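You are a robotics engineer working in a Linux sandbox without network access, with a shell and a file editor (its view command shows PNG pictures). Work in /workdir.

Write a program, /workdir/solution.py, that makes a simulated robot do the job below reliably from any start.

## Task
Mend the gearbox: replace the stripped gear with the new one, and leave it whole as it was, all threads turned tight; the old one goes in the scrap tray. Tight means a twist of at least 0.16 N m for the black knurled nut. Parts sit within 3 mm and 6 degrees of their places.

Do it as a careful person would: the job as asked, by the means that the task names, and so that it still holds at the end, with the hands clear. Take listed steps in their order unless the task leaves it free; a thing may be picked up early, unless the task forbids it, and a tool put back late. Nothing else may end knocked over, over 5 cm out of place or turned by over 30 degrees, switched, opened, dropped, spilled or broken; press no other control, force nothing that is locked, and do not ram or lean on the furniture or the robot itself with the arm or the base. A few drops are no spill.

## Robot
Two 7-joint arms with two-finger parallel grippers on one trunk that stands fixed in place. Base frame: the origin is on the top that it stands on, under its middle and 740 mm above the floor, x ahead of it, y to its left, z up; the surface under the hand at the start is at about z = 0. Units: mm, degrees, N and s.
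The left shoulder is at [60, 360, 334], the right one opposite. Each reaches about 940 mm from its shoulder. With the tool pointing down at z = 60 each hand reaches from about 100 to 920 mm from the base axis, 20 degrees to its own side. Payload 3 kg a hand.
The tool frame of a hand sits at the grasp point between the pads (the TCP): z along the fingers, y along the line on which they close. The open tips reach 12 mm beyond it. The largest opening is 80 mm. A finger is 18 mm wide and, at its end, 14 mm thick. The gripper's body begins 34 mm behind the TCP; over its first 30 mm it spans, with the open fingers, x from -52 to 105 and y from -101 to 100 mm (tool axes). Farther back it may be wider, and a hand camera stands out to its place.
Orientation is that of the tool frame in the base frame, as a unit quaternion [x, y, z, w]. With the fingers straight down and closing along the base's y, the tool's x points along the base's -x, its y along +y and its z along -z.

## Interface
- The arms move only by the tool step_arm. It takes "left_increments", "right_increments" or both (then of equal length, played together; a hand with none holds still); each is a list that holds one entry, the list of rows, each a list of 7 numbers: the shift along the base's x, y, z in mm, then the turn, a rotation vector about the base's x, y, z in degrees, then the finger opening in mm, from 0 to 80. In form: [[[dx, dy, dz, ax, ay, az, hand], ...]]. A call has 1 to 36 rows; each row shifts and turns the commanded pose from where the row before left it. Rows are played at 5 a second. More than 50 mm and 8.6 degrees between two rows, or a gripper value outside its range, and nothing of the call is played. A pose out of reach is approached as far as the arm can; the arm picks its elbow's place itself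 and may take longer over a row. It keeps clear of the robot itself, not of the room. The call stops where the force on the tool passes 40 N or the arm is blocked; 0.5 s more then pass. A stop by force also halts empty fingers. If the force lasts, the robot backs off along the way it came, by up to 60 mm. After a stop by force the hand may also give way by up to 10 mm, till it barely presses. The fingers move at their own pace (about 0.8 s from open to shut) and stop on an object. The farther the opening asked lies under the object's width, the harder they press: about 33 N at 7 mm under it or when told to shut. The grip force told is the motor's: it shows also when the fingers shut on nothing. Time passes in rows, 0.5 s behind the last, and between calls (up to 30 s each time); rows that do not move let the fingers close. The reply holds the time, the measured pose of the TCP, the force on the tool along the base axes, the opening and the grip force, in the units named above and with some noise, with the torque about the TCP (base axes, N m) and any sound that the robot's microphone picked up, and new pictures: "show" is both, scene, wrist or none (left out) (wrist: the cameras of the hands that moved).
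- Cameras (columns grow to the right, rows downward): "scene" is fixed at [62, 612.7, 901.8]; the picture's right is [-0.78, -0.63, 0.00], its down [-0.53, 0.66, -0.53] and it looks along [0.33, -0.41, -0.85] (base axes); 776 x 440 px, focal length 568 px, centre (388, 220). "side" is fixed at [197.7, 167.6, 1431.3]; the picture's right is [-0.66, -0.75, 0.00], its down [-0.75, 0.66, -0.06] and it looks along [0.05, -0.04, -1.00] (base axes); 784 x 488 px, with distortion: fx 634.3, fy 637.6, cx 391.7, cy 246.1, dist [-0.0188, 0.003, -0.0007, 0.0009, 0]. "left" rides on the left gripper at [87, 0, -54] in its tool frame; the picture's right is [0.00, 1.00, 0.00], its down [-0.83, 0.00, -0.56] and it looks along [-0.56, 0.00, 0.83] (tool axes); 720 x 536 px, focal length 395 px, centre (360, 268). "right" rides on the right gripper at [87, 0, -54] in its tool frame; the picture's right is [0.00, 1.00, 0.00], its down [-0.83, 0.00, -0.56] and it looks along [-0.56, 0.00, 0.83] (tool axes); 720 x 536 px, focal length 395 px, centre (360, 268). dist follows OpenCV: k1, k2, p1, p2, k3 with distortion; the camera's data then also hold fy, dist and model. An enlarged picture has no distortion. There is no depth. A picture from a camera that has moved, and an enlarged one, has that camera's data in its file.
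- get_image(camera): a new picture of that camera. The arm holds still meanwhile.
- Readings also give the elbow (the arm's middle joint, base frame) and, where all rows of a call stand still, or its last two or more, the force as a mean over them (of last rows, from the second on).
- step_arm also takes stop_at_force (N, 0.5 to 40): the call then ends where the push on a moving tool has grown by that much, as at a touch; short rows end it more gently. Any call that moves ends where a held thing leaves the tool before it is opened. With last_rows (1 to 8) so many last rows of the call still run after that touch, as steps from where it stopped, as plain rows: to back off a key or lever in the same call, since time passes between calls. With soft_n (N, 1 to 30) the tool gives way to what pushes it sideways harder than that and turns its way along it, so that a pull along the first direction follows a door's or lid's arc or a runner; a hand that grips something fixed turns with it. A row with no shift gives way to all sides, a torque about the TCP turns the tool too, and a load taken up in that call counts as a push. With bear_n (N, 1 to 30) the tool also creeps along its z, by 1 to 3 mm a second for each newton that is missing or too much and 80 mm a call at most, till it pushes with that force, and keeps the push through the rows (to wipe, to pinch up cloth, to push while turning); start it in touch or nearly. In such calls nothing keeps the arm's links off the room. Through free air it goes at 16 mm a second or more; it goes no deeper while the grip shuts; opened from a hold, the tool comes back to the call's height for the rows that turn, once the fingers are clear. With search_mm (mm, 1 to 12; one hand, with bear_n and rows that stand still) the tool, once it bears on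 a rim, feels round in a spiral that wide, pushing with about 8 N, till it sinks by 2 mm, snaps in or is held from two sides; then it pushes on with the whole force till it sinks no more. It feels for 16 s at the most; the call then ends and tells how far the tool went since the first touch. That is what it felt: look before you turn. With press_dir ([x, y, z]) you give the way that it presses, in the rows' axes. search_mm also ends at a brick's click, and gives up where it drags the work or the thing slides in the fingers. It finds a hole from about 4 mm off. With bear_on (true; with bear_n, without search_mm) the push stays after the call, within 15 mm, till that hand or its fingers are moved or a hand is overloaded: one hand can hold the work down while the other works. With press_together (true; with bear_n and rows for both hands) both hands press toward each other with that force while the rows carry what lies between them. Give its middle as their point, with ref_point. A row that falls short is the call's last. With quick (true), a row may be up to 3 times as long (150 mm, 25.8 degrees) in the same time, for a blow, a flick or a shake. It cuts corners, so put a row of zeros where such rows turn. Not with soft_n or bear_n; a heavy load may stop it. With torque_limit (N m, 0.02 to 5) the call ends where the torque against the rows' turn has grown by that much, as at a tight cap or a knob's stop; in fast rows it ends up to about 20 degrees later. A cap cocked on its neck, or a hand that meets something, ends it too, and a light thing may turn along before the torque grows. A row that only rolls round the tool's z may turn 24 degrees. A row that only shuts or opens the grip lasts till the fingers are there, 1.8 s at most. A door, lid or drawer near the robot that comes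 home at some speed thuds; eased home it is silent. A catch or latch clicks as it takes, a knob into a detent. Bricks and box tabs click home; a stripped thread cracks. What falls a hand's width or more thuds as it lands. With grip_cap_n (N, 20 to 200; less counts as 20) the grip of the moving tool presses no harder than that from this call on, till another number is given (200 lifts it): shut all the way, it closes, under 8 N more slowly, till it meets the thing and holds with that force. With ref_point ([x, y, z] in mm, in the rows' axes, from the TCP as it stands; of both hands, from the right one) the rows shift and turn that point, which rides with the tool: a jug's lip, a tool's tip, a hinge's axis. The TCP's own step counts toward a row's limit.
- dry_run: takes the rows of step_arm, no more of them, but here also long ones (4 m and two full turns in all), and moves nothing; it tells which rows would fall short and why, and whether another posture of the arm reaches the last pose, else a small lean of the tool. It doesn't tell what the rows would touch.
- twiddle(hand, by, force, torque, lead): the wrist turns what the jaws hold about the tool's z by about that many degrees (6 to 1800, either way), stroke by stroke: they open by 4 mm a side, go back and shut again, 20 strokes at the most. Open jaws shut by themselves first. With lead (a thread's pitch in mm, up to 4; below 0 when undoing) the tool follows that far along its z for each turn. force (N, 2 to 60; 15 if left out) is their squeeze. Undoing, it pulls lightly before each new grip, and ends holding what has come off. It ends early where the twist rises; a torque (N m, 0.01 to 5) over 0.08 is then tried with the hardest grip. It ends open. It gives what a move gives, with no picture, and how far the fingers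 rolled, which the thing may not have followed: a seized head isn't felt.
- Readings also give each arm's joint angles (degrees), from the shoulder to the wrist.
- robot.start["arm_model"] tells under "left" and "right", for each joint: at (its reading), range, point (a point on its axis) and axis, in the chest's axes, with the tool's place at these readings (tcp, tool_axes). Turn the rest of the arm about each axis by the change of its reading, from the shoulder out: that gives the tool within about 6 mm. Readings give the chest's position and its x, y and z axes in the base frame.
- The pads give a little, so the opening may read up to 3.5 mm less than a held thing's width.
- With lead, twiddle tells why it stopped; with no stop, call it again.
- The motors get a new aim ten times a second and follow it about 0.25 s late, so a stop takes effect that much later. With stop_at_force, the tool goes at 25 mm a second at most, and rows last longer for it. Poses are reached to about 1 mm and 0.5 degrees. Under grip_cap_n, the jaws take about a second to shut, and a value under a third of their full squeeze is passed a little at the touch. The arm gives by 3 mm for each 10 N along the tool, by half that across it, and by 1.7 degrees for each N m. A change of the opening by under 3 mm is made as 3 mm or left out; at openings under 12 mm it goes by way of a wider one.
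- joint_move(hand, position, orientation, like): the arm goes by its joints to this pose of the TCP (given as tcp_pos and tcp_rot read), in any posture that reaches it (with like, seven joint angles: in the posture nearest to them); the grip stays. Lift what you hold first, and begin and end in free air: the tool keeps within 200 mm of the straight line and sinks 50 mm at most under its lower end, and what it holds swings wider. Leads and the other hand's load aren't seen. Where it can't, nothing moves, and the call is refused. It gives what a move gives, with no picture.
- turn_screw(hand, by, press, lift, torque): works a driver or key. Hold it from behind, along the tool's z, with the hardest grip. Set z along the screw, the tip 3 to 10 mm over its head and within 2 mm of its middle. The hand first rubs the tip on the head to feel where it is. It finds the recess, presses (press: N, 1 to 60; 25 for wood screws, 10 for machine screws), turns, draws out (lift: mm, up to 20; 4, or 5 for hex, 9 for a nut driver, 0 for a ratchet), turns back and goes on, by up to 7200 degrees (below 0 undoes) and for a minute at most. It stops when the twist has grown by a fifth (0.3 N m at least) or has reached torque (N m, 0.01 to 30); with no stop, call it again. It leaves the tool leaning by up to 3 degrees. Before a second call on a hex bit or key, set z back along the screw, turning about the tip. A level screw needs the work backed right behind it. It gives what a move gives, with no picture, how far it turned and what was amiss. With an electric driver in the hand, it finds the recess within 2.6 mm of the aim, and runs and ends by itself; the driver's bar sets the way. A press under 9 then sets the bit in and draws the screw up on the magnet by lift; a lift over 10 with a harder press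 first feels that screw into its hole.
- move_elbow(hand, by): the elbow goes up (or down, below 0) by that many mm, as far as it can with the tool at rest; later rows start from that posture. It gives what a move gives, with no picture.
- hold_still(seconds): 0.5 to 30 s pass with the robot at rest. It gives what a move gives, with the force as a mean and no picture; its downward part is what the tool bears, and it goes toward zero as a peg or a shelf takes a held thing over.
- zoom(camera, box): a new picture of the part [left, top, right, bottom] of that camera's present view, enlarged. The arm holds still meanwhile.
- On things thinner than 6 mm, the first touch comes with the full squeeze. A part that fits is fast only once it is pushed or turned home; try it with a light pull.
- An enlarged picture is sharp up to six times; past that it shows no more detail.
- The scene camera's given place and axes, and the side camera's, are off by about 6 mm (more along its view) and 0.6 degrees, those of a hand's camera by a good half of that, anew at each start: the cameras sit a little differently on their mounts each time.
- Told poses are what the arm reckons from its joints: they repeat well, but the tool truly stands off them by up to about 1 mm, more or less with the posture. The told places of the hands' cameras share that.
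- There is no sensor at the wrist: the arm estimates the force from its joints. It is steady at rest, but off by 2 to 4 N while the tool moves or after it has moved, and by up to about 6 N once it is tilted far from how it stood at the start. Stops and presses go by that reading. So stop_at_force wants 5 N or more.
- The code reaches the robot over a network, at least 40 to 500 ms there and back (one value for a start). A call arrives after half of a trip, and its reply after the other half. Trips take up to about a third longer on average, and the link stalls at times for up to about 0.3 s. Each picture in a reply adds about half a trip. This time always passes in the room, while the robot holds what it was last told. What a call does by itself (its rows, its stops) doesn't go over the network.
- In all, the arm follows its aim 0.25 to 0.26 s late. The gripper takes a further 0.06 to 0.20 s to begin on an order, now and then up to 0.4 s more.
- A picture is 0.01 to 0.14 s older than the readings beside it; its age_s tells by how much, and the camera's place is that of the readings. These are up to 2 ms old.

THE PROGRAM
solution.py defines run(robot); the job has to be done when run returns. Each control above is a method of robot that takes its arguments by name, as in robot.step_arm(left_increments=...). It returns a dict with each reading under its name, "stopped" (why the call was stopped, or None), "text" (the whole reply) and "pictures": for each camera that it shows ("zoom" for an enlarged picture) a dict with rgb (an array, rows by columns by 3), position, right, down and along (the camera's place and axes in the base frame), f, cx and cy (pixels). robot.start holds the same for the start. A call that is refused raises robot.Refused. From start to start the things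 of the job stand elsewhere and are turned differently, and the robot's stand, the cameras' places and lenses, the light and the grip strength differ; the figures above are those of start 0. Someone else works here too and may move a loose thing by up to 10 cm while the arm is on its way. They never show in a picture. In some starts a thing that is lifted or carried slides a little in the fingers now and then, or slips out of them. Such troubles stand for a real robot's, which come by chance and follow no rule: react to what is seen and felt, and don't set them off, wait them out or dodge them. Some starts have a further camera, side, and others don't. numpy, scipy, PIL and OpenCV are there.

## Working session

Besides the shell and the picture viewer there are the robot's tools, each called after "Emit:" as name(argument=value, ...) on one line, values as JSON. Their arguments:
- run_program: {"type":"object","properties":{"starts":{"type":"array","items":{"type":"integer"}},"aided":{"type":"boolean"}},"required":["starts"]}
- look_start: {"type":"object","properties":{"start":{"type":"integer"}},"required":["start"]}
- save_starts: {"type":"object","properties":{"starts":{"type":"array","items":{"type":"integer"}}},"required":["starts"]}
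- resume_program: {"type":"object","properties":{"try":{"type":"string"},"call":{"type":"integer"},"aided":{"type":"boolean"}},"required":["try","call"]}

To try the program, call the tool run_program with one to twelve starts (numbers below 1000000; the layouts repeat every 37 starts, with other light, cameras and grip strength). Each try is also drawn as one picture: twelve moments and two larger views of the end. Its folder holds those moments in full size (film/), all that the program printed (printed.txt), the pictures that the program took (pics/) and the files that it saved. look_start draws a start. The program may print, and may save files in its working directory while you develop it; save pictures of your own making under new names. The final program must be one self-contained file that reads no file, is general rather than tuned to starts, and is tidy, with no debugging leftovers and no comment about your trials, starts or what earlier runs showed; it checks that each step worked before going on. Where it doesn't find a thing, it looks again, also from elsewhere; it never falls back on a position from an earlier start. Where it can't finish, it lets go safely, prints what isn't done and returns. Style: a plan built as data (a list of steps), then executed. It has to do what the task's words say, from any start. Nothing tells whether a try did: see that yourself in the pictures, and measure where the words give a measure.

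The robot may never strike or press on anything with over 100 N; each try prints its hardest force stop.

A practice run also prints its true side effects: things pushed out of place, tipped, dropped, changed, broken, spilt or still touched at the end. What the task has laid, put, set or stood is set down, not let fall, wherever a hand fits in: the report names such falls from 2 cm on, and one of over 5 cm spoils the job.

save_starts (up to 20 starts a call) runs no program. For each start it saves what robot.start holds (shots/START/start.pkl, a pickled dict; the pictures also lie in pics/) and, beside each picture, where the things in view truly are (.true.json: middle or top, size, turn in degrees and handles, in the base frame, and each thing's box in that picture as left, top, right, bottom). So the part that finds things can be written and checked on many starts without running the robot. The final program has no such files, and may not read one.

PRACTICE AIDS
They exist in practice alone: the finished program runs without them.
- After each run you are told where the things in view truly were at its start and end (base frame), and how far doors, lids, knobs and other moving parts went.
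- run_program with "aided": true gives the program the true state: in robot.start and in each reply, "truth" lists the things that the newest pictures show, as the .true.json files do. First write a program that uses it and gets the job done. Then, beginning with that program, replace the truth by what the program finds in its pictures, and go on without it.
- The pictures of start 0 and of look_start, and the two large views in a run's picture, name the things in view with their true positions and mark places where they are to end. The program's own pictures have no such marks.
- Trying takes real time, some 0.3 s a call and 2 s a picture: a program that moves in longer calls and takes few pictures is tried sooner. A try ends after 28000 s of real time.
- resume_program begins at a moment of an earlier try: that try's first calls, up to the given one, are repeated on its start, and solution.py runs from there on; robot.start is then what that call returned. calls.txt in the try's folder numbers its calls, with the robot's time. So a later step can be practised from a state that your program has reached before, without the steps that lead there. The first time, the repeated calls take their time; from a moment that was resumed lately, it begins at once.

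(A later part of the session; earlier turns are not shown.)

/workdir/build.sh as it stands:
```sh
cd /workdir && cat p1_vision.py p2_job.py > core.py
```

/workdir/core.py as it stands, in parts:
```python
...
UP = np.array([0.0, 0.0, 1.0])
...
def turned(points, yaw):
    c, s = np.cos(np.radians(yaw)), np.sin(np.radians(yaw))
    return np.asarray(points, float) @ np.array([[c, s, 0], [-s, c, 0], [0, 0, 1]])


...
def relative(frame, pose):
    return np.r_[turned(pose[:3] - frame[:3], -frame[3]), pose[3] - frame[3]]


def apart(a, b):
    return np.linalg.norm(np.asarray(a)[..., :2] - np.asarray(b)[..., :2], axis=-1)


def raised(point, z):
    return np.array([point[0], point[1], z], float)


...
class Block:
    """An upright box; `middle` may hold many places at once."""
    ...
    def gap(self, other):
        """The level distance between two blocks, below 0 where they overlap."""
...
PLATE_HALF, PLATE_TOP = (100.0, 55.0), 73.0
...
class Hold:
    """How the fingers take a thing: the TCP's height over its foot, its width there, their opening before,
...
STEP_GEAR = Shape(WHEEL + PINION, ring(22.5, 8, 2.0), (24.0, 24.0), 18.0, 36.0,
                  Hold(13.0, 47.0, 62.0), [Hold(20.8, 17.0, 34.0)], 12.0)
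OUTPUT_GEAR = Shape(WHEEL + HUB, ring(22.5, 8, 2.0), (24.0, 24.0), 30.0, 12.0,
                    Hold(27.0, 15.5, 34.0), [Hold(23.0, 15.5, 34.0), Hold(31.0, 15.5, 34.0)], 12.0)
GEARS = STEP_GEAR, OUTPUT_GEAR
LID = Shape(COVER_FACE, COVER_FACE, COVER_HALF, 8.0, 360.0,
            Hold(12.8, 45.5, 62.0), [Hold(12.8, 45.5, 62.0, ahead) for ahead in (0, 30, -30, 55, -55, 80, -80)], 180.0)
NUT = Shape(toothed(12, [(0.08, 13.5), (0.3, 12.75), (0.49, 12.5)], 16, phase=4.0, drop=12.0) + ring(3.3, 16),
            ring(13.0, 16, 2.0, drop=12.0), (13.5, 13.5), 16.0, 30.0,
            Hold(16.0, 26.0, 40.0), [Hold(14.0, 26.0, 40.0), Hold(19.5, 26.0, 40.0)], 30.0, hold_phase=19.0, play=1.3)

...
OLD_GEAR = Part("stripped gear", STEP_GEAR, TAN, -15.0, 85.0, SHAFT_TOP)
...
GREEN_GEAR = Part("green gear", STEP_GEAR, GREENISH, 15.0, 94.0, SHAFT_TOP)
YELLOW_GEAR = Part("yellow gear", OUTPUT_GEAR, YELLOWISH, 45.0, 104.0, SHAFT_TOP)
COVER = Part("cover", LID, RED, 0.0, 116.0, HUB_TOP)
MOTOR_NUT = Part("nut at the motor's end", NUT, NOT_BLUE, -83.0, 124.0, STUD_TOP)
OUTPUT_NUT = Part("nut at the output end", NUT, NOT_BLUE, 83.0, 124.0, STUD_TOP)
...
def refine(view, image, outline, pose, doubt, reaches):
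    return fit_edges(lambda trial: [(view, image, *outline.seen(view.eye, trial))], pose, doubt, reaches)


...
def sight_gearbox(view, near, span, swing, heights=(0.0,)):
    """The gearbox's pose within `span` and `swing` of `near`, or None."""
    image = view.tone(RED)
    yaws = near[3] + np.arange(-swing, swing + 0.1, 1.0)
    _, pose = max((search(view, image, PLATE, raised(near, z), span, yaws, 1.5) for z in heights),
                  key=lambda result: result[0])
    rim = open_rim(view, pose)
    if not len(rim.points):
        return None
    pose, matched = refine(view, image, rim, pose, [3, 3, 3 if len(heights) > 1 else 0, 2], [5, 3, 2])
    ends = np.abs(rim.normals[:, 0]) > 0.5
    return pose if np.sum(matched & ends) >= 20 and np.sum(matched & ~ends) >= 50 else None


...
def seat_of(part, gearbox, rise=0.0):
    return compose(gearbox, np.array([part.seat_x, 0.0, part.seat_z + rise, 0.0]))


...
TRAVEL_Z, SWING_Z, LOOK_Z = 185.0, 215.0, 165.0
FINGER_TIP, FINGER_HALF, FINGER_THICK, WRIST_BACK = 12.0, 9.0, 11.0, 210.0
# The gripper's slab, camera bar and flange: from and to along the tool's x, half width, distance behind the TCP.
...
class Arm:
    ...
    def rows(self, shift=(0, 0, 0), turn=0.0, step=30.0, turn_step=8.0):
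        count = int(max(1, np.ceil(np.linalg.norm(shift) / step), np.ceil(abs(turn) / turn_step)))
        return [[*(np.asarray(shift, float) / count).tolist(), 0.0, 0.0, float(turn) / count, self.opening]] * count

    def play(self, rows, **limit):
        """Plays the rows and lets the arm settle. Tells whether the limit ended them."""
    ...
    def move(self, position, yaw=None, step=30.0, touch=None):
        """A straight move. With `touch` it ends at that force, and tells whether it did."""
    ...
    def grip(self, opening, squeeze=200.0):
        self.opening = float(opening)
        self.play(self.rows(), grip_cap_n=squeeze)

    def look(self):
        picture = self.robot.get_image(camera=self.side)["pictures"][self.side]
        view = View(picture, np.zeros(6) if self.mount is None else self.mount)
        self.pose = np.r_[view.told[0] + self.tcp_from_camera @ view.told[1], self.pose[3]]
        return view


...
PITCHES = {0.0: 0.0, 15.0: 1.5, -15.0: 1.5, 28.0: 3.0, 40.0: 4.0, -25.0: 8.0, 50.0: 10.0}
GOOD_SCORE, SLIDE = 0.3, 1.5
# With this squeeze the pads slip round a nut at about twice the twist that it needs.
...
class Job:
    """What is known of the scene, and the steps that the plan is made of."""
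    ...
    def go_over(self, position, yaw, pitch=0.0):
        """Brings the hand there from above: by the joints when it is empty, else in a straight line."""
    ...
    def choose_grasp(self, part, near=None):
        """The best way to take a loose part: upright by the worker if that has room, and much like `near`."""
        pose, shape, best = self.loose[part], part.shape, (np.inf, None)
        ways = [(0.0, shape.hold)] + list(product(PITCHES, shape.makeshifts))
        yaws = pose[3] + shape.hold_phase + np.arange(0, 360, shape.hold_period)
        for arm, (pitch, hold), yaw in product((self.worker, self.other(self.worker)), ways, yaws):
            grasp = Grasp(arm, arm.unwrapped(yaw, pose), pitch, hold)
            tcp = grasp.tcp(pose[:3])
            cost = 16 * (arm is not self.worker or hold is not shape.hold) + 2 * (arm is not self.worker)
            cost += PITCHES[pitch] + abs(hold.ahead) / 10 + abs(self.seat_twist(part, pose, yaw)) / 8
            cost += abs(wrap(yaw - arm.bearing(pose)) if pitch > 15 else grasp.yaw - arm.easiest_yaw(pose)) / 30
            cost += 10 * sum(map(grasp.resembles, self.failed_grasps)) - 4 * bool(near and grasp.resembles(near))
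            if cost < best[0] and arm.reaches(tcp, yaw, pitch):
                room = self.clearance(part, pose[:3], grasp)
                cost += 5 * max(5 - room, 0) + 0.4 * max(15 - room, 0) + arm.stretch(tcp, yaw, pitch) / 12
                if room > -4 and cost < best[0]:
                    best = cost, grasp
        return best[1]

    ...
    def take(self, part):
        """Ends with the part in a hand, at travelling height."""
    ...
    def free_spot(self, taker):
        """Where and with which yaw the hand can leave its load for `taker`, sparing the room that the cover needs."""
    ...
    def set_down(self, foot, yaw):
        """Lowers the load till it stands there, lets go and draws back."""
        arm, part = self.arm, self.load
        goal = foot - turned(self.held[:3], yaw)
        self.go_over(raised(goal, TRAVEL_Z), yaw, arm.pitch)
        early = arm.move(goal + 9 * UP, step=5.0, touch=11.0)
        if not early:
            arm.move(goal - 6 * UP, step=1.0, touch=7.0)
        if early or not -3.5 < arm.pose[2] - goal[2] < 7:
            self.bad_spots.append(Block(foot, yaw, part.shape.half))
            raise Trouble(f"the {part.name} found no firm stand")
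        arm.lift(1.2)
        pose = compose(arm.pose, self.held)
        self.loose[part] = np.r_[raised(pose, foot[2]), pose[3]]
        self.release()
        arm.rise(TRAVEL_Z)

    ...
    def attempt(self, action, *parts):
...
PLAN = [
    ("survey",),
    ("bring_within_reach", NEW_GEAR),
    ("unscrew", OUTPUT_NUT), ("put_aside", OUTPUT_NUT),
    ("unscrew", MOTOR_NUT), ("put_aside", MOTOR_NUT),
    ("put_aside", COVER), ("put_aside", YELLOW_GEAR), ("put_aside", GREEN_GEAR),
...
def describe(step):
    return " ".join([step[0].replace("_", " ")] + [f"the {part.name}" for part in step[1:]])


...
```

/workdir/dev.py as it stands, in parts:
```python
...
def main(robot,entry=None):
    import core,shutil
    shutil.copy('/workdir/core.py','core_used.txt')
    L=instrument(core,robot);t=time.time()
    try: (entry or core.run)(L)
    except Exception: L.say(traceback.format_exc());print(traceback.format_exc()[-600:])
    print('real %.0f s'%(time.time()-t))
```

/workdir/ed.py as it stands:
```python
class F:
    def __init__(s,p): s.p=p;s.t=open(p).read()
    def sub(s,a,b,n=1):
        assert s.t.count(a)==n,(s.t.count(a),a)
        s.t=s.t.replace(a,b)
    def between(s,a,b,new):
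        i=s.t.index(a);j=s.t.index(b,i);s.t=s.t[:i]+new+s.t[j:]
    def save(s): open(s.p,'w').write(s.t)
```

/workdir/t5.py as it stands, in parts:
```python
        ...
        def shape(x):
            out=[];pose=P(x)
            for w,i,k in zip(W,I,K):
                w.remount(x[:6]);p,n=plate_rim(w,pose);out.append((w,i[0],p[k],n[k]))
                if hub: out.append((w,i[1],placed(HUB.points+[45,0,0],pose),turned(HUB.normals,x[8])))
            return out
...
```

```bash
cd /workdir; python3 - <<'EOF'
from ed import F
s=F('p2_job.py');v=F('p1_vision.py')
s.sub("12.0, 9.0, 11.0, 210.0","12.0, 9.0, 15.0, 210.0")
s.sub("if room > -4 and cost","if room > -2 and cost")
v.sub("[Hold(20.8, 17.0, 34.0)]","[Hold(21.5, 17.0, 28.0)]")
v.sub("[Hold(23.0, 15.5, 34.0), Hold(31.0, 15.5, 34.0)]","[Hold(24.0, 15.5, 28.0), Hold(31.0, 15.5, 28.0)]")
v.sub("[Hold(12.8, 45.5, 62.0, ahead)","[Hold(12.8, 45.5, 56.0, ahead)")
v.sub("[Hold(14.0, 26.0, 40.0), Hold(19.5, 26.0, 40.0)]","[Hold(14.0, 26.0, 36.0), Hold(19.5, 26.0, 36.0)]")
v.sub('''    pose, matched = refine(view, image, rim, pose, [3, 3, 3 if len(heights) > 1 else 0, 2], [5, 3, 2])
    ends = np.abs(rim.normals[:, 0]) > 0.5
    return pose if np.sum(matched & ends) >= 20 and np.sum(matched & ~ends) >= 50 else None
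''','''    rough, ends = len(heights) > 1, np.abs(rim.normals[:, 0]) > 0.5
    pose, matched = refine(view, image, rim, pose, [3, 3, 3 * rough, 2], [5, 3, 2])
    least_on_ends, least_on_sides = (8, 100) if rough else (20, 50)
    return pose if np.sum(matched & ends) >= least_on_ends and np.sum(matched & ~ends) >= least_on_sides else None
''')
v.sub('''    """The gearbox's pose within `span` and `swing` of `near`, or None."""''','''    """The gearbox's pose within `span` and `swing` of `near`, or None. With several heights it is a rough one."""''')
s.between("        early = arm.move(goal + 9 * UP, step=5.0, touch=11.0)","            self.bad_spots.append",'''        if not arm.move(goal + 9 * UP, step=5.0, touch=11.0):
            arm.move(goal - 6 * UP, step=1.0, touch=7.0)
        if not -3.5 < arm.pose[2] - goal[2] < LONGEST_SLIDE:
''')
s.sub("GOOD_SCORE, SLIDE = 0.3, 1.5","GOOD_SCORE, SLIDE, LONGEST_SLIDE = 0.3, 1.5, 12.0")
s.save();v.save()
EOF
sh build.sh; OMP_NUM_THREADS=1 python3 t8.py | cut -c1-27,95-140 | paste - - ; cat > exp4.py <<'EOF'
# how do parts land when they fall during the carry over the gearbox?
import numpy as np,core,dev
from core import *
def entry(L):
    J=Job(L);g=np.random.default_rng(int(abs(L.start['right_tcp_pos'][0])*10+abs(L.start['left_tcp_pos'][1])*100))
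    def drop(part):
        J.take(part);a=J.arm;f,y=J.free_spot(a);p=a.pose[:3]
        d=raised(f,p[2])-p;n=np.linalg.norm(d);B=Block(J.gearbox[:3],J.gearbox[3],PLATE_HALF)
        ts=[t for t in np.arange(0,n,2.) if B.gap(Block(p+d*t/n,0.,(0,0)))<part.shape.half[1]]
        t=g.choice(ts);a.move(p+d*t/n);q=relative(J.gearbox,a.pose)
        J.load=None;a.grip(min(80,a.width+20));a.play(a.rows()*3)
        J.go_over(raised(p+d*t/n,260)-turned([30,0,0],a.pose[3]),a.pose[3]);a.look();J.loose[part]=np.r_[f,0]
        nm={COVER:'clear gear cover',YELLOW_GEAR:'yellow output gear',MOTOR_NUT:'black knurled nut',OUTPUT_NUT:'black knurled nut'}.get(part,part.name)
        T=[t for t in L.truth if t['name']==nm and (part is not OUTPUT_NUT or apart(t['centre'],seat_of(MOTOR_NUT,J.gearbox))>3)]
        t=min(T,key=lambda t:apart(t['centre'],p),default=None)
        print(L.n,'DROP',part.name[:6],q[:2].round(),'->',t and (relative(J.gearbox,np.r_[t['centre'],0])[:3].round(),t['tilt']))
    for step in PLAN[:1]+[('unscrew',OUTPUT_NUT),('d',OUTPUT_NUT),('unscrew',MOTOR_NUT),('d',MOTOR_NUT),('put_aside',COVER),('d',YELLOW_GEAR),('d',GREEN_GEAR),('d',OLD_GEAR)]:
        try:
            if step[0]=='d': drop(step[1])
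            else: J.attempt(*step)
        except Trouble as e: print('STOP',describe(step),e);break
def run(robot): dev.main(robot,entry)
EOF
printf "import sys;sys.path.insert(0,'/workdir')\nfrom exp4 import run\n" > solution.py; python3 -c "import exp4"
```

```text
0 r l h21 p40 y-25 c24 st16c13 tray 9 9 | 7 13 20 28 28 25 2.4s	1 r l h21 p40 y-15 c25 st44c19 tray 9 9 | 13 19 22 27 25 25 2.4s
2 r l h21 p28 y-21 c21 st30c28 tray 9 9 | 16 28 22 28 25 27 2.4s	3 r r h13 p0 y31 c65 135/r4 | 23 19 30 26 20 31 1.9s
4 r r h21 p0 y-75 c13 st2660 tray 9 9 | 12 11 17 25 25 32 2.5s	5 r l h21 p40 y-5 c69 st20135 tray 9 9 | 38 35 19 26 23 65 2.5s
6 r l h21 p28 y-3 c13 st39023 tray 9 9 | 21 23 25 29 25 24 2.4s	7 r l h21 p40 y20 c14 st1429 tray 9 9 | 53 9 24 35 24 25 2.4s
8 l l h13 p0 y-37 c12 144/r9 | 12 25 11 59 27 26 1.9s	9 l l h21 p40 y-12 c22 st45c27 tray 9 9 | 10 20 18 25 24 24 2.5s
10 r r h21 p-15 y-179 c16 s7/c17 tray 9 9 | 22 17 25 25 23 30 2.6s	11 l l h21 p40 y16 c48 st1825 tray 9 9 | 19 26 24 24 21 32 2.4s
12 l l h13 p0 y-51 c36 336/ 9 | 29 17 25 28 26 32 1.9s	13 l l h21 p28 y-14 c86 st9c12 tray 9 9 | 31 12 19 24 24 27 2.4s
14 l l h21 p40 y-8 c67 st13c22 tray 8 8 | 35 22 14 25 24 24 2.4s	15 r r h21 p-15 y34 c38 st3/c15 tray 9 9 | 22 15 28 28 25 28 2.5s
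16 l l h21 p40 y-15 c38 st1/c18 tray 9 9 | 16 18 26 17 24 24 2.5s	17 r r h21 p-15 y43 c5 st12c21 tray 9 9 | 24 21 20 27 27 25 2.5s
18 r r h21 p-15 y-48 c18 st9/c19 tray 9 6 | 15 19 35 40 25 26 2.5s	19 l l h21 p40 y4 c55 st1796 tray 9 9 | 26 26 5 31 23 15 2.4s
20 r r h13 p0 y-68 c9 102/r | 9 9 19 25 25 18 1.9s	21 r r h13 p0 y65 c6 255/r7 | 6 19 27 25 24 27 1.9s
22 r l h21 p40 y15 c62 st9513 tray 9 9 | 17 13 16 18 23 87 2.4s	23 r r h21 p-15 y-40 c17 st2/c29 tray 9 9 | 13 29 16 29 25 25 2.4s
24 l l h21 p40 y-10 c115 st3/c25 tray 9 9 | 25 22 26 33 27 27 2.4s	25 r r h21 p-15 y107 c4 st1/c27 tray 9 9 | 18 34 18 19 23 28 2.5s
26 l l h21 p40 y-10 c26 st9c27 tray 1 9 | 21 27 20 26 32 27 2.4s	27 r l h21 p40 y-33 c19 st1/c18 tray 9 9 | 33 18 16 35 22 17 2.4s
28 l l h21 p40 y13 c40 st12c27 tray 9 9 | 21 12 28 27 24 24 2.4s	29 r l h21 p40 y-20 c20 st4c23 tray 9 9 | 30 23 17 17 26 28 2.4s
30 r r h21 p-15 y64 c25 st1/c15 tray 9 9 | 27 15 16 35 26 24 2.4s	31 l l h21 p28 y-17 c30 st4/c14 tray 6 9 | 13 14 28 33 24 28 2.4s
32 r r h13 p0 y-65 c26 97/r9 | 26 20 24 29 27 24 2.0s	33 l l h21 p40 y-17 c66 st2/c22 tray 9 9 | 26 21 14 30 26 29 2.3s
34 r r h13 p0 y-52 c27 97/r9 | 22 19 30 36 30 27 1.9s	35 r r h21 p28 y-69 c22 st2/c25 tray 9 9 | 24 25 24 52 23 27 2.4s
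36 r l h21 p40 y-23 c32 st4/c15 tray 9 9 | 25 15 26 25 15 23 2.4s	
```

Emit:
run_program(starts=[3,8,12,20,21,32,34,18], aided=true)

```text
start 3: the program ran to its end; ended at 412 s after 215 calls; force stops 0; side effects: gm stripped was dropped, not set down; picture: runs/032_start3/film.png
truly, at the start (base frame, mm): gearbox frame middle [393.0, 172.0, 72.0], turned -88.0 degrees; blue gear middle [391.0, 217.0, 85.0], turned -88.0 degrees; new gear middle [236.0, -24.0, 21.0], turned -86.0 degrees; green gear middle [393.0, 157.0, 103.0], turned -88.0 degrees; yellow output gear middle [394.0, 127.0, 119.0], turned -88.0 degrees; clear gear cover middle [393.0, 172.0, 120.0], turned -88.0 degrees; black knurled nut middle [390.0, 255.0, 132.0], turned -88.0 degrees; black knurled nut middle [395.0, 89.0, 132.0], turned -88.0 degrees; stripped gear middle [392.0, 187.0, 94.0], turned -88.0 degrees; scrap top [375.0, -291.0, 16.0], turned -93.0 degrees; gearbox repair leaflet middle [609.0, 30.0, 133.0], turned -90.0 degrees; teal t-shirt middle [323.0, 527.0, 45.0], its own corners (two of the hem, then the upper outer ends) [[333.0, 521.0, 55.0], [339.0, 612.0, 1.0], [344.0, 543.0, 1.0], [203.0, 565.0, 1.0]], the middle of its top edge [288.0, 543.0, 4.0], 13% lying open; gearbox repair kit board middle [325.0, 7.0, 6.0], turned -93.0 degrees
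truly, at the end (base frame, mm): gearbox frame middle [392.0, 172.0, 72.0], turned -88.0 degrees; blue gear middle [391.0, 217.0, 85.0], turned -88.0 degrees; new gear middle [236.0, -24.0, 21.0], turned -86.0 degrees; green gear middle [329.0, -18.0, 21.0], turned -81.0 degrees; yellow output gear middle [349.0, 136.0, 89.0], turned -88.0 degrees; clear gear cover middle [379.0, -69.0, 16.0], turned -93.0 degrees; black knurled nut middle [341.0, 95.0, 82.0], turned -84.0 degrees; black knurled nut middle [239.0, 123.0, 20.0], turned 131.0 degrees; stripped gear middle [357.0, 239.0, 88.0], turned -89.0 degrees; scrap top [375.0, -291.0, 16.0], turned -93.0 degrees; gearbox repair kit board middle [325.0, 7.0, 6.0], turned -93.0 degrees; gearbox repair leaflet middle [609.0, 30.0, 133.0], turned -90.0 degrees; teal t-shirt middle [323.0, 527.0, 45.0], its own corners (two of the hem, then the upper outer ends) [[333.0, 521.0, 55.0], [339.0, 612.0, 1.0], [344.0, 543.0, 1.0], [203.0, 565.0, 1.0]], the middle of its top edge [288.0, 543.0, 4.0], 13% lying open
83 DROP nut at [ 85. -15.] -> (array([  44., -155.,   20.]), 0)
151 DROP nut at [ 76. -54.] -> (array([ 76., -54.,  82.]), 0)
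183 DROP yellow [ 34. -45.] -> (array([ 35., -44.,  89.]), 0)
199 DROP green  [119. -41.] -> (array([188., -69.,  21.]), 0)
215 DROP stripp [-66. -30.] -> (array([-68., -33.,  88.]), 15)
real 755 s

start 8: the program ran to its end; ended at 150 s after 61 calls; force stops 0; side effects: gm nut1 is still touched; picture: runs/032_start8/film.png
truly, at the start (base frame, mm): gearbox frame middle [384.0, -78.0, 72.0], turned -87.0 degrees; blue gear middle [381.0, -33.0, 85.0], turned -87.0 degrees; new gear middle [265.0, 60.0, 21.0], turned -165.0 degrees; green gear middle [385.0, -92.0, 103.0], turned -87.0 degrees; yellow output gear middle [387.0, -122.0, 119.0], turned -87.0 degrees; clear gear cover middle [384.0, -77.0, 120.0], turned -87.0 degrees; black knurled nut middle [379.0, 5.0, 132.0], turned -87.0 degrees; black knurled nut middle [389.0, -160.0, 132.0], turned -87.0 degrees; stripped gear middle [383.0, -63.0, 94.0], turned -87.0 degrees; scrap top [399.0, -285.0, 16.0], turned -91.0 degrees; scrap tray middle [399.0, -285.0, 25.0], turned -91.0 degrees; gearbox repair leaflet middle [611.0, 6.0, 133.0], turned -88.0 degrees; yellow cloth middle [310.0, -498.0, 20.0], its own corners [[200.0, -460.0, 1.0], [305.0, -512.0, 1.0], [354.0, -579.0, 1.0], [317.0, -435.0, 1.0]], 20% lying open
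truly, at the end (base frame, mm): gearbox frame middle [384.0, -78.0, 72.0], turned -87.0 degrees; blue gear middle [382.0, -33.0, 85.0], turned -87.0 degrees; new gear middle [265.0, 60.0, 21.0], turned -165.0 degrees; green gear middle [385.0, -92.0, 103.0], turned -87.0 degrees; yellow output gear middle [387.0, -122.0, 119.0], turned -87.0 degrees; clear gear cover middle [384.0, -78.0, 120.0], turned -87.0 degrees; black knurled nut middle [379.0, 5.0, 132.0], turned -87.0 degrees; black knurled nut middle [389.0, -160.0, 132.0], turned -87.0 degrees; stripped gear middle [383.0, -63.0, 94.0], turned -87.0 degrees; scrap top [399.0, -285.0, 16.0], turned -91.0 degrees; scrap tray middle [399.0, -285.0, 25.0], turned -91.0 degrees; gearbox repair kit board middle [339.0, 11.0, 6.0], turned -91.0 degrees; gearbox repair leaflet middle [611.0, 6.0, 133.0], turned -88.0 degrees; yellow cloth middle [310.0, -498.0, 20.0], its own corners [[200.0, -460.0, 1.0], [305.0, -512.0, 1.0], [354.0, -579.0, 1.0], [317.0, -435.0, 1.0]], 20% lying open
21 t53 close_on: the fingers didn't get round the nut at the output end
29 t73 close_on: the fingers didn't get round the nut at the output end
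37 t92 close_on: the fingers didn't get round the nut at the output end
45 t112 close_on: the fingers didn't get round the nut at the output end
53 t131 close_on: the fingers didn't get round the nut at the output end
61 t150 close_on: the fingers didn't get round the nut at the output end
STOP unscrew the nut at the output end the fingers didn't get round the nut at the output end
real 192 s

start 12: the program ran to its end; ended at 547 s after 277 calls; force stops 0; side effects: gm stripped was dropped, not set down; picture: runs/032_start12/film.png
truly, at the start (base frame, mm): gearbox frame middle [327.0, -66.0, 72.0], turned -55.0 degrees; blue gear middle [301.0, -29.0, 85.0], turned -55.0 degrees; new gear middle [257.0, 119.0, 21.0], turned -174.0 degrees; green gear middle [336.0, -78.0, 103.0], turned -55.0 degrees; yellow output gear middle [353.0, -103.0, 119.0], turned -55.0 degrees; clear gear cover middle [327.0, -66.0, 120.0], turned -55.0 degrees; black knurled nut middle [279.0, 2.0, 132.0], turned -55.0 degrees; black knurled nut middle [375.0, -134.0, 132.0], turned -55.0 degrees; stripped gear middle [319.0, -54.0, 94.0], turned -55.0 degrees; scrap top [414.0, -307.0, 16.0], turned -89.0 degrees; scrap tray middle [414.0, -307.0, 25.0], turned -89.0 degrees; gearbox repair leaflet middle [610.0, -11.0, 133.0], turned -89.0 degrees; yellow cloth middle [310.0, -498.0, 20.0], its own corners [[200.0, -460.0, 1.0], [305.0, -512.0, 1.0], [354.0, -579.0, 1.0], [317.0, -435.0, 1.0]], 20% lying open
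truly, at the end (base frame, mm): gearbox frame middle [327.0, -66.0, 72.0], turned -55.0 degrees; blue gear middle [301.0, -29.0, 85.0], turned -55.0 degrees; new gear middle [257.0, 119.0, 21.0], turned -174.0 degrees; green gear middle [409.0, -25.0, 21.0], turned -123.0 degrees; yellow output gear middle [381.0, 11.0, 26.0], turned -150.0 degrees; clear gear cover middle [349.0, 147.0, 16.0], turned -59.0 degrees; black knurled nut middle [314.0, 233.0, 28.0], turned -55.0 degrees; black knurled nut middle [411.0, -56.0, 20.0], turned -81.0 degrees; stripped gear middle [312.0, -98.0, 83.0], turned -55.0 degrees; scrap top [415.0, -307.0, 16.0], turned -89.0 degrees; gearbox repair kit board middle [342.0, -13.0, 6.0], turned -89.0 degrees; scrap tray middle [415.0, -307.0, 25.0], turned -89.0 degrees; gearbox repair leaflet middle [610.0, -11.0, 133.0], turned -89.0 degrees
16 t38 measure_camera: too few views of the gearbox
28 t64 measure_camera: too few views of the gearbox
40 t90 measure_camera: too few views of the gearbox
52 t117 measure_camera: too few views of the gearbox
64 t144 measure_camera: too few views of the gearbox
144 DROP nut at [40. 45.] -> (array([41., 44., 82.]), 0)
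213 DROP nut at [-94.  16.] -> (array([-94.,  14., 132.]), 0)
246 DROP yellow [23. 51.] -> (array([-32.,  87.,  26.]), 128)
262 DROP green  [-26.  41.] -> (array([13., 90., 21.]), 178)
277 DROP stripp [ 18. -30.] -> (array([ 17., -31.,  83.]), 0)
real 1002 s

start 20: the program ran to its end; ended at 175 s after 75 calls; force stops 0; side effects: none; picture: runs/032_start20/film.png
truly, at the start (base frame, mm): gearbox frame middle [338.0, 100.0, 72.0], turned -98.0 degrees; blue gear middle [344.0, 144.0, 85.0], turned -98.0 degrees; new gear middle [221.0, 134.0, 21.0], turned -141.0 degrees; green gear middle [336.0, 85.0, 103.0], turned -98.0 degrees; yellow output gear middle [331.0, 55.0, 119.0], turned -98.0 degrees; clear gear cover middle [338.0, 100.0, 120.0], turned -98.0 degrees; black knurled nut middle [350.0, 182.0, 132.0], turned -98.0 degrees; black knurled nut middle [326.0, 18.0, 132.0], turned -98.0 degrees; stripped gear middle [340.0, 115.0, 94.0], turned -98.0 degrees; scrap top [392.0, -141.0, 16.0], turned -89.0 degrees; gearbox repair leaflet middle [597.0, 86.0, 133.0], turned -91.0 degrees; scrap tray middle [392.0, -141.0, 25.0], turned -89.0 degrees
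truly, at the end (base frame, mm): gearbox frame middle [338.0, 100.0, 72.0], turned -98.0 degrees; blue gear middle [344.0, 144.0, 85.0], turned -98.0 degrees; new gear middle [221.0, 134.0, 21.0], turned -141.0 degrees; green gear middle [336.0, 85.0, 103.0], turned -98.0 degrees; yellow output gear middle [331.0, 55.0, 119.0], turned -98.0 degrees; clear gear cover middle [338.0, 100.0, 120.0], turned -98.0 degrees; black knurled nut middle [350.0, 182.0, 132.0], turned -98.0 degrees; black knurled nut middle [326.0, 18.0, 132.0], turned -98.0 degrees; stripped gear middle [340.0, 115.0, 94.0], turned -98.0 degrees; scrap top [392.0, -141.0, 16.0], turned -89.0 degrees; gearbox repair kit board middle [323.0, 153.0, 6.0], turned -89.0 degrees; scrap tray middle [392.0, -141.0, 25.0], turned -89.0 degrees; gearbox repair leaflet middle [597.0, 86.0, 133.0], turned -91.0 degrees; teal t-shirt middle [323.0, 627.0, 45.0], its own corners (two of the hem, then the upper outer ends) [[333.0, 621.0, 55.0], [339.0, 712.0, 1.0], [344.0, 643.0, 1.0], [203.0, 665.0, 1.0]], the middle of its top edge [288.0, 643.0, 4.0], 13% lying open; yellow cloth middle [310.0, -348.0, 20.0], its own corners [[200.0, -310.0, 1.0], [305.0, -362.0, 1.0], [354.0, -429.0, 1.0], [317.0, -285.0, 1.0]], 20% lying open
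15 t36 measure_camera: too few views of the gearbox
27 t62 measure_camera: too few views of the gearbox
39 t90 measure_camera: too few views of the gearbox
51 t118 measure_camera: too few views of the gearbox
63 t147 measure_camera: too few views of the gearbox
75 t174 measure_camera: too few views of the gearbox
STOP unscrew the nut at the output end too few views of the gearbox
real 250 s

start 21: the program ran to its end; ended at 479 s after 227 calls; force stops 0; side effects: gm stripped was dropped, not set down; picture: runs/032_start21/film.png
truly, at the start (base frame, mm): gearbox frame middle [304.0, 106.0, 72.0], turned -88.0 degrees; blue gear middle [302.0, 151.0, 85.0], turned -88.0 degrees; new gear middle [302.0, 297.0, 21.0], turned -81.0 degrees; green gear middle [304.0, 91.0, 103.0], turned -88.0 degrees; yellow output gear middle [305.0, 61.0, 119.0], turned -88.0 degrees; clear gear cover middle [304.0, 106.0, 120.0], turned -88.0 degrees; black knurled nut middle [301.0, 189.0, 132.0], turned -88.0 degrees; black knurled nut middle [307.0, 23.0, 132.0], turned -88.0 degrees; stripped gear middle [303.0, 121.0, 94.0], turned -88.0 degrees; scrap top [407.0, -229.0, 16.0], turned -91.0 degrees; gearbox repair leaflet middle [609.0, 75.0, 133.0], turned -89.0 degrees; teal t-shirt middle [322.0, 577.0, 45.0], its own corners (two of the hem, then the upper outer ends) [[333.0, 572.0, 55.0], [339.0, 662.0, 1.0], [343.0, 594.0, 1.0], [203.0, 616.0, 1.0]], the middle of its top edge [288.0, 593.0, 4.0], 13% lying open
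truly, at the end (base frame, mm): gearbox frame middle [303.0, 105.0, 72.0], turned -88.0 degrees; blue gear middle [302.0, 150.0, 85.0], turned -88.0 degrees; new gear middle [302.0, 297.0, 21.0], turned -81.0 degrees; green gear middle [344.0, 16.0, 83.0], turned -88.0 degrees; yellow output gear middle [435.0, 46.0, 27.0], turned -66.0 degrees; clear gear cover middle [414.0, 258.0, 16.0], turned -90.0 degrees; black knurled nut middle [500.0, 93.0, 11.0], turned -81.0 degrees; black knurled nut middle [337.0, -230.0, 26.0], turned 127.0 degrees; stripped gear middle [112.0, 15.0, 9.0], turned -160.0 degrees; scrap top [408.0, -229.0, 16.0], turned -91.0 degrees; gearbox repair kit board middle [347.0, 67.0, 6.0], turned -91.0 degrees; gearbox repair leaflet middle [609.0, 75.0, 133.0], turned -89.0 degrees; scrap tray middle [408.0, -229.0, 25.0], turned -91.0 degrees; teal t-shirt middle [322.0, 577.0, 45.0], its own corners (two of the hem, then the upper outer ends) [[333.0, 572.0, 55.0], [339.0, 662.0, 1.0], [343.0, 594.0, 1.0], [203.0, 616.0, 1.0]], the middle of its top edge [288.0, 593.0, 4.0], 13% lying open
15 t36 measure_camera: too few views of the gearbox
95 DROP nut at [107.   1.] -> (array([337.,  19.,  26.]), 90)
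163 DROP nut at [ 4. 31.] -> (array([ 20., 196.,  11.]), 20)
195 DROP yellow [48. 22.] -> (array([ 65., 129.,  27.]), 0)
211 DROP green  [91. 37.] -> (array([91., 37., 83.]), 0)
227 DROP stripp [ 54. -20.] -> (array([  83., -195.,    9.]), 180)
real 836 s

start 32: the program ran to its end; ended at 405 s after 207 calls; force stops 0; side effects: gm stripped is still touched; picture: runs/032_start32/film.png
truly, at the start (base frame, mm): gearbox frame middle [362.0, 139.0, 72.0], turned -100.0 degrees; blue gear middle [370.0, 184.0, 85.0], turned -100.0 degrees; new gear middle [230.0, 182.0, 21.0], turned -65.0 degrees; green gear middle [360.0, 125.0, 103.0], turned -100.0 degrees; yellow output gear middle [354.0, 95.0, 119.0], turned -100.0 degrees; clear gear cover middle [362.0, 139.0, 120.0], turned -100.0 degrees; black knurled nut middle [377.0, 221.0, 132.0], turned -100.0 degrees; black knurled nut middle [348.0, 58.0, 132.0], turned -100.0 degrees; stripped gear middle [365.0, 154.0, 94.0], turned -100.0 degrees; scrap top [378.0, -184.0, 16.0], turned -91.0 degrees; gearbox repair leaflet middle [605.0, 168.0, 133.0], turned -91.0 degrees; teal t-shirt middle [323.0, 627.0, 45.0], its own corners (two of the hem, then the upper outer ends) [[333.0, 621.0, 55.0], [339.0, 712.0, 1.0], [344.0, 643.0, 1.0], [203.0, 665.0, 1.0]], the middle of its top edge [288.0, 643.0, 4.0], 13% lying open; scrap tray middle [378.0, -184.0, 25.0], turned -91.0 degrees
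truly, at the end (base frame, mm): gearbox frame middle [362.0, 140.0, 72.0], turned -100.0 degrees; blue gear middle [370.0, 184.0, 85.0], turned -102.0 degrees; new gear middle [229.0, 182.0, 21.0], turned -64.0 degrees; green gear middle [396.0, 100.0, 83.0], turned -179.0 degrees; yellow output gear middle [290.0, 200.0, 26.0], turned 15.0 degrees; clear gear cover middle [232.0, -4.0, 16.0], turned -91.0 degrees; black knurled nut middle [449.0, 27.0, 20.0], turned -104.0 degrees; black knurled nut middle [334.0, 17.0, 20.0], turned 56.0 degrees; stripped gear middle [365.0, 154.0, 182.0], turned -98.0 degrees; scrap top [378.0, -184.0, 16.0], turned -91.0 degrees; gearbox repair kit board middle [320.0, 113.0, 6.0], turned -91.0 degrees; gearbox repair leaflet middle [605.0, 168.0, 133.0], turned -91.0 degrees; scrap tray middle [378.0, -184.0, 25.0], turned -91.0 degrees; teal t-shirt middle [323.0, 627.0, 45.0], its own corners (two of the hem, then the upper outer ends) [[333.0, 621.0, 55.0], [339.0, 712.0, 1.0], [344.0, 643.0, 1.0], [203.0, 665.0, 1.0]], the middle of its top edge [288.0, 643.0, 4.0], 13% lying open
82 DROP nut at [101.  -4.] -> (array([125.,  -6.,  20.]), 180)
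151 DROP nut at [94. 29.] -> (array([ 96., 105.,  20.]), 180)
183 DROP yellow [-33. -24.] -> (array([-47., -81.,  26.]), 128)
198 DROP green  [3. 1.] -> (array([33., 41., 83.]), 180)
207 t405 free_spot: there is no room for the stripped gear
STOP d the stripped gear there is no room for the stripped gear
real 799 s

start 34: the program ran to its end; ended at 483 s after 228 calls; force stops 0; side effects: gm stripped was dropped, not set down; picture: runs/032_start34/film.png
truly, at the start (base frame, mm): gearbox frame middle [374.0, 93.0, 72.0], turned -96.0 degrees; blue gear middle [378.0, 138.0, 85.0], turned -96.0 degrees; new gear middle [234.0, 115.0, 21.0], turned 53.0 degrees; green gear middle [372.0, 78.0, 103.0], turned -96.0 degrees; yellow output gear middle [369.0, 48.0, 119.0], turned -96.0 degrees; clear gear cover middle [374.0, 93.0, 120.0], turned -96.0 degrees; black knurled nut middle [382.0, 176.0, 132.0], turned -96.0 degrees; black knurled nut middle [365.0, 11.0, 132.0], turned -96.0 degrees; stripped gear middle [375.0, 108.0, 94.0], turned -96.0 degrees; scrap top [364.0, -183.0, 16.0], turned -95.0 degrees; gearbox repair leaflet middle [612.0, 152.0, 133.0], turned -89.0 degrees; scrap tray middle [364.0, -183.0, 25.0], turned -95.0 degrees
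truly, at the end (base frame, mm): gearbox frame middle [373.0, 92.0, 72.0], turned -96.0 degrees; blue gear middle [377.0, 137.0, 85.0], turned -96.0 degrees; new gear middle [234.0, 115.0, 21.0], turned 53.0 degrees; green gear middle [365.0, 257.0, 21.0], turned 83.0 degrees; yellow output gear middle [293.0, -33.0, 27.0], turned -40.0 degrees; clear gear cover middle [245.0, -48.0, 16.0], turned -95.0 degrees; black knurled nut middle [326.0, 331.0, 20.0], turned 105.0 degrees; black knurled nut middle [238.0, -21.0, 28.0], turned -90.0 degrees; stripped gear middle [489.0, 129.0, 9.0], turned -125.0 degrees; scrap top [364.0, -183.0, 16.0], turned -95.0 degrees; gearbox repair kit board middle [323.0, 117.0, 6.0], turned -95.0 degrees; gearbox repair leaflet middle [612.0, 152.0, 133.0], turned -89.0 degrees; scrap tray middle [364.0, -183.0, 25.0], turned -95.0 degrees; teal t-shirt middle [323.0, 627.0, 45.0], its own corners (two of the hem, then the upper outer ends) [[333.0, 621.0, 55.0], [339.0, 712.0, 1.0], [344.0, 643.0, 1.0], [203.0, 665.0, 1.0]], the middle of its top edge [288.0, 643.0, 4.0], 13% lying open
15 t36 measure_camera: too few views of the gearbox
95 DROP nut at [-26. -11.] -> (array([-26., -10., 132.]), 0)
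164 DROP nut at [-109.  -26.] -> (array([-28., -10., 132.]), 0)
197 DROP yellow [64. -7.] -> (array([132., -67.,  27.]), 0)
213 DROP green  [-121.  -25.] -> (array([-164.,  -24.,   21.]), 180)
228 DROP stripp [-46.   6.] -> (array([-49., 112.,   9.]), 0)
real 863 s

start 18: the program ran to its end; ended at 465 s after 213 calls; force stops 0; side effects: gm stripped was dropped, not set down; picture: runs/032_start18/film.png
truly, at the start (base frame, mm): gearbox frame middle [363.0, 135.0, 72.0], turned -91.0 degrees; blue gear middle [364.0, 180.0, 85.0], turned -91.0 degrees; new gear middle [255.0, 96.0, 21.0], turned -54.0 degrees; green gear middle [362.0, 120.0, 103.0], turned -91.0 degrees; yellow output gear middle [362.0, 90.0, 119.0], turned -91.0 degrees; clear gear cover middle [363.0, 135.0, 120.0], turned -91.0 degrees; black knurled nut middle [364.0, 218.0, 132.0], turned -91.0 degrees; black knurled nut middle [361.0, 52.0, 132.0], turned -91.0 degrees; stripped gear middle [363.0, 150.0, 94.0], turned -91.0 degrees; scrap top [413.0, -326.0, 16.0], turned -87.0 degrees; gearbox repair leaflet middle [609.0, -20.0, 133.0], turned -90.0 degrees; teal t-shirt middle [323.0, 477.0, 45.0], its own corners (two of the hem, then the upper outer ends) [[333.0, 471.0, 55.0], [339.0, 562.0, 1.0], [344.0, 493.0, 1.0], [203.0, 515.0, 1.0]], the middle of its top edge [288.0, 493.0, 4.0], 13% lying open; scrap tray middle [413.0, -326.0, 25.0], turned -87.0 degrees; gearbox repair kit board middle [331.0, -36.0, 6.0], turned -87.0 degrees
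truly, at the end (base frame, mm): gearbox frame middle [362.0, 135.0, 72.0], turned -91.0 degrees; blue gear middle [364.0, 180.0, 85.0], turned -91.0 degrees; new gear middle [255.0, 96.0, 21.0], turned -54.0 degrees; green gear middle [491.0, 107.0, 9.0], turned -32.0 degrees; yellow output gear middle [499.0, -178.0, 16.0], turned 102.0 degrees; clear gear cover middle [275.0, -67.0, 16.0], turned -72.0 degrees; black knurled nut middle [265.0, -28.0, 28.0], turned -68.0 degrees; black knurled nut middle [363.0, 11.0, 20.0], turned 70.0 degrees; stripped gear middle [322.0, 159.0, 83.0], turned -96.0 degrees; scrap top [413.0, -326.0, 16.0], turned -87.0 degrees; gearbox repair kit board middle [331.0, -36.0, 6.0], turned -87.0 degrees; gearbox repair leaflet middle [609.0, -20.0, 133.0], turned -90.0 degrees; teal t-shirt middle [323.0, 477.0, 45.0], its own corners (two of the hem, then the upper outer ends) [[333.0, 471.0, 55.0], [339.0, 562.0, 1.0], [344.0, 493.0, 1.0], [203.0, 515.0, 1.0]], the middle of its top edge [288.0, 493.0, 4.0], 13% lying open
83 DROP nut at [101.   3.] -> (array([125.,   1.,  20.]), 180)
151 DROP nut at [-41.   1.] -> (array([-42.,   2., 132.]), 0)
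183 DROP yellow [118. -13.] -> (array([306., 139.,  16.]), 153)
198 DROP green  [56.  4.] -> (array([ 25., 128.,   9.]), 180)
213 DROP stripp [-25. -42.] -> (array([-24., -42.,  83.]), 0)
real 867 s
```

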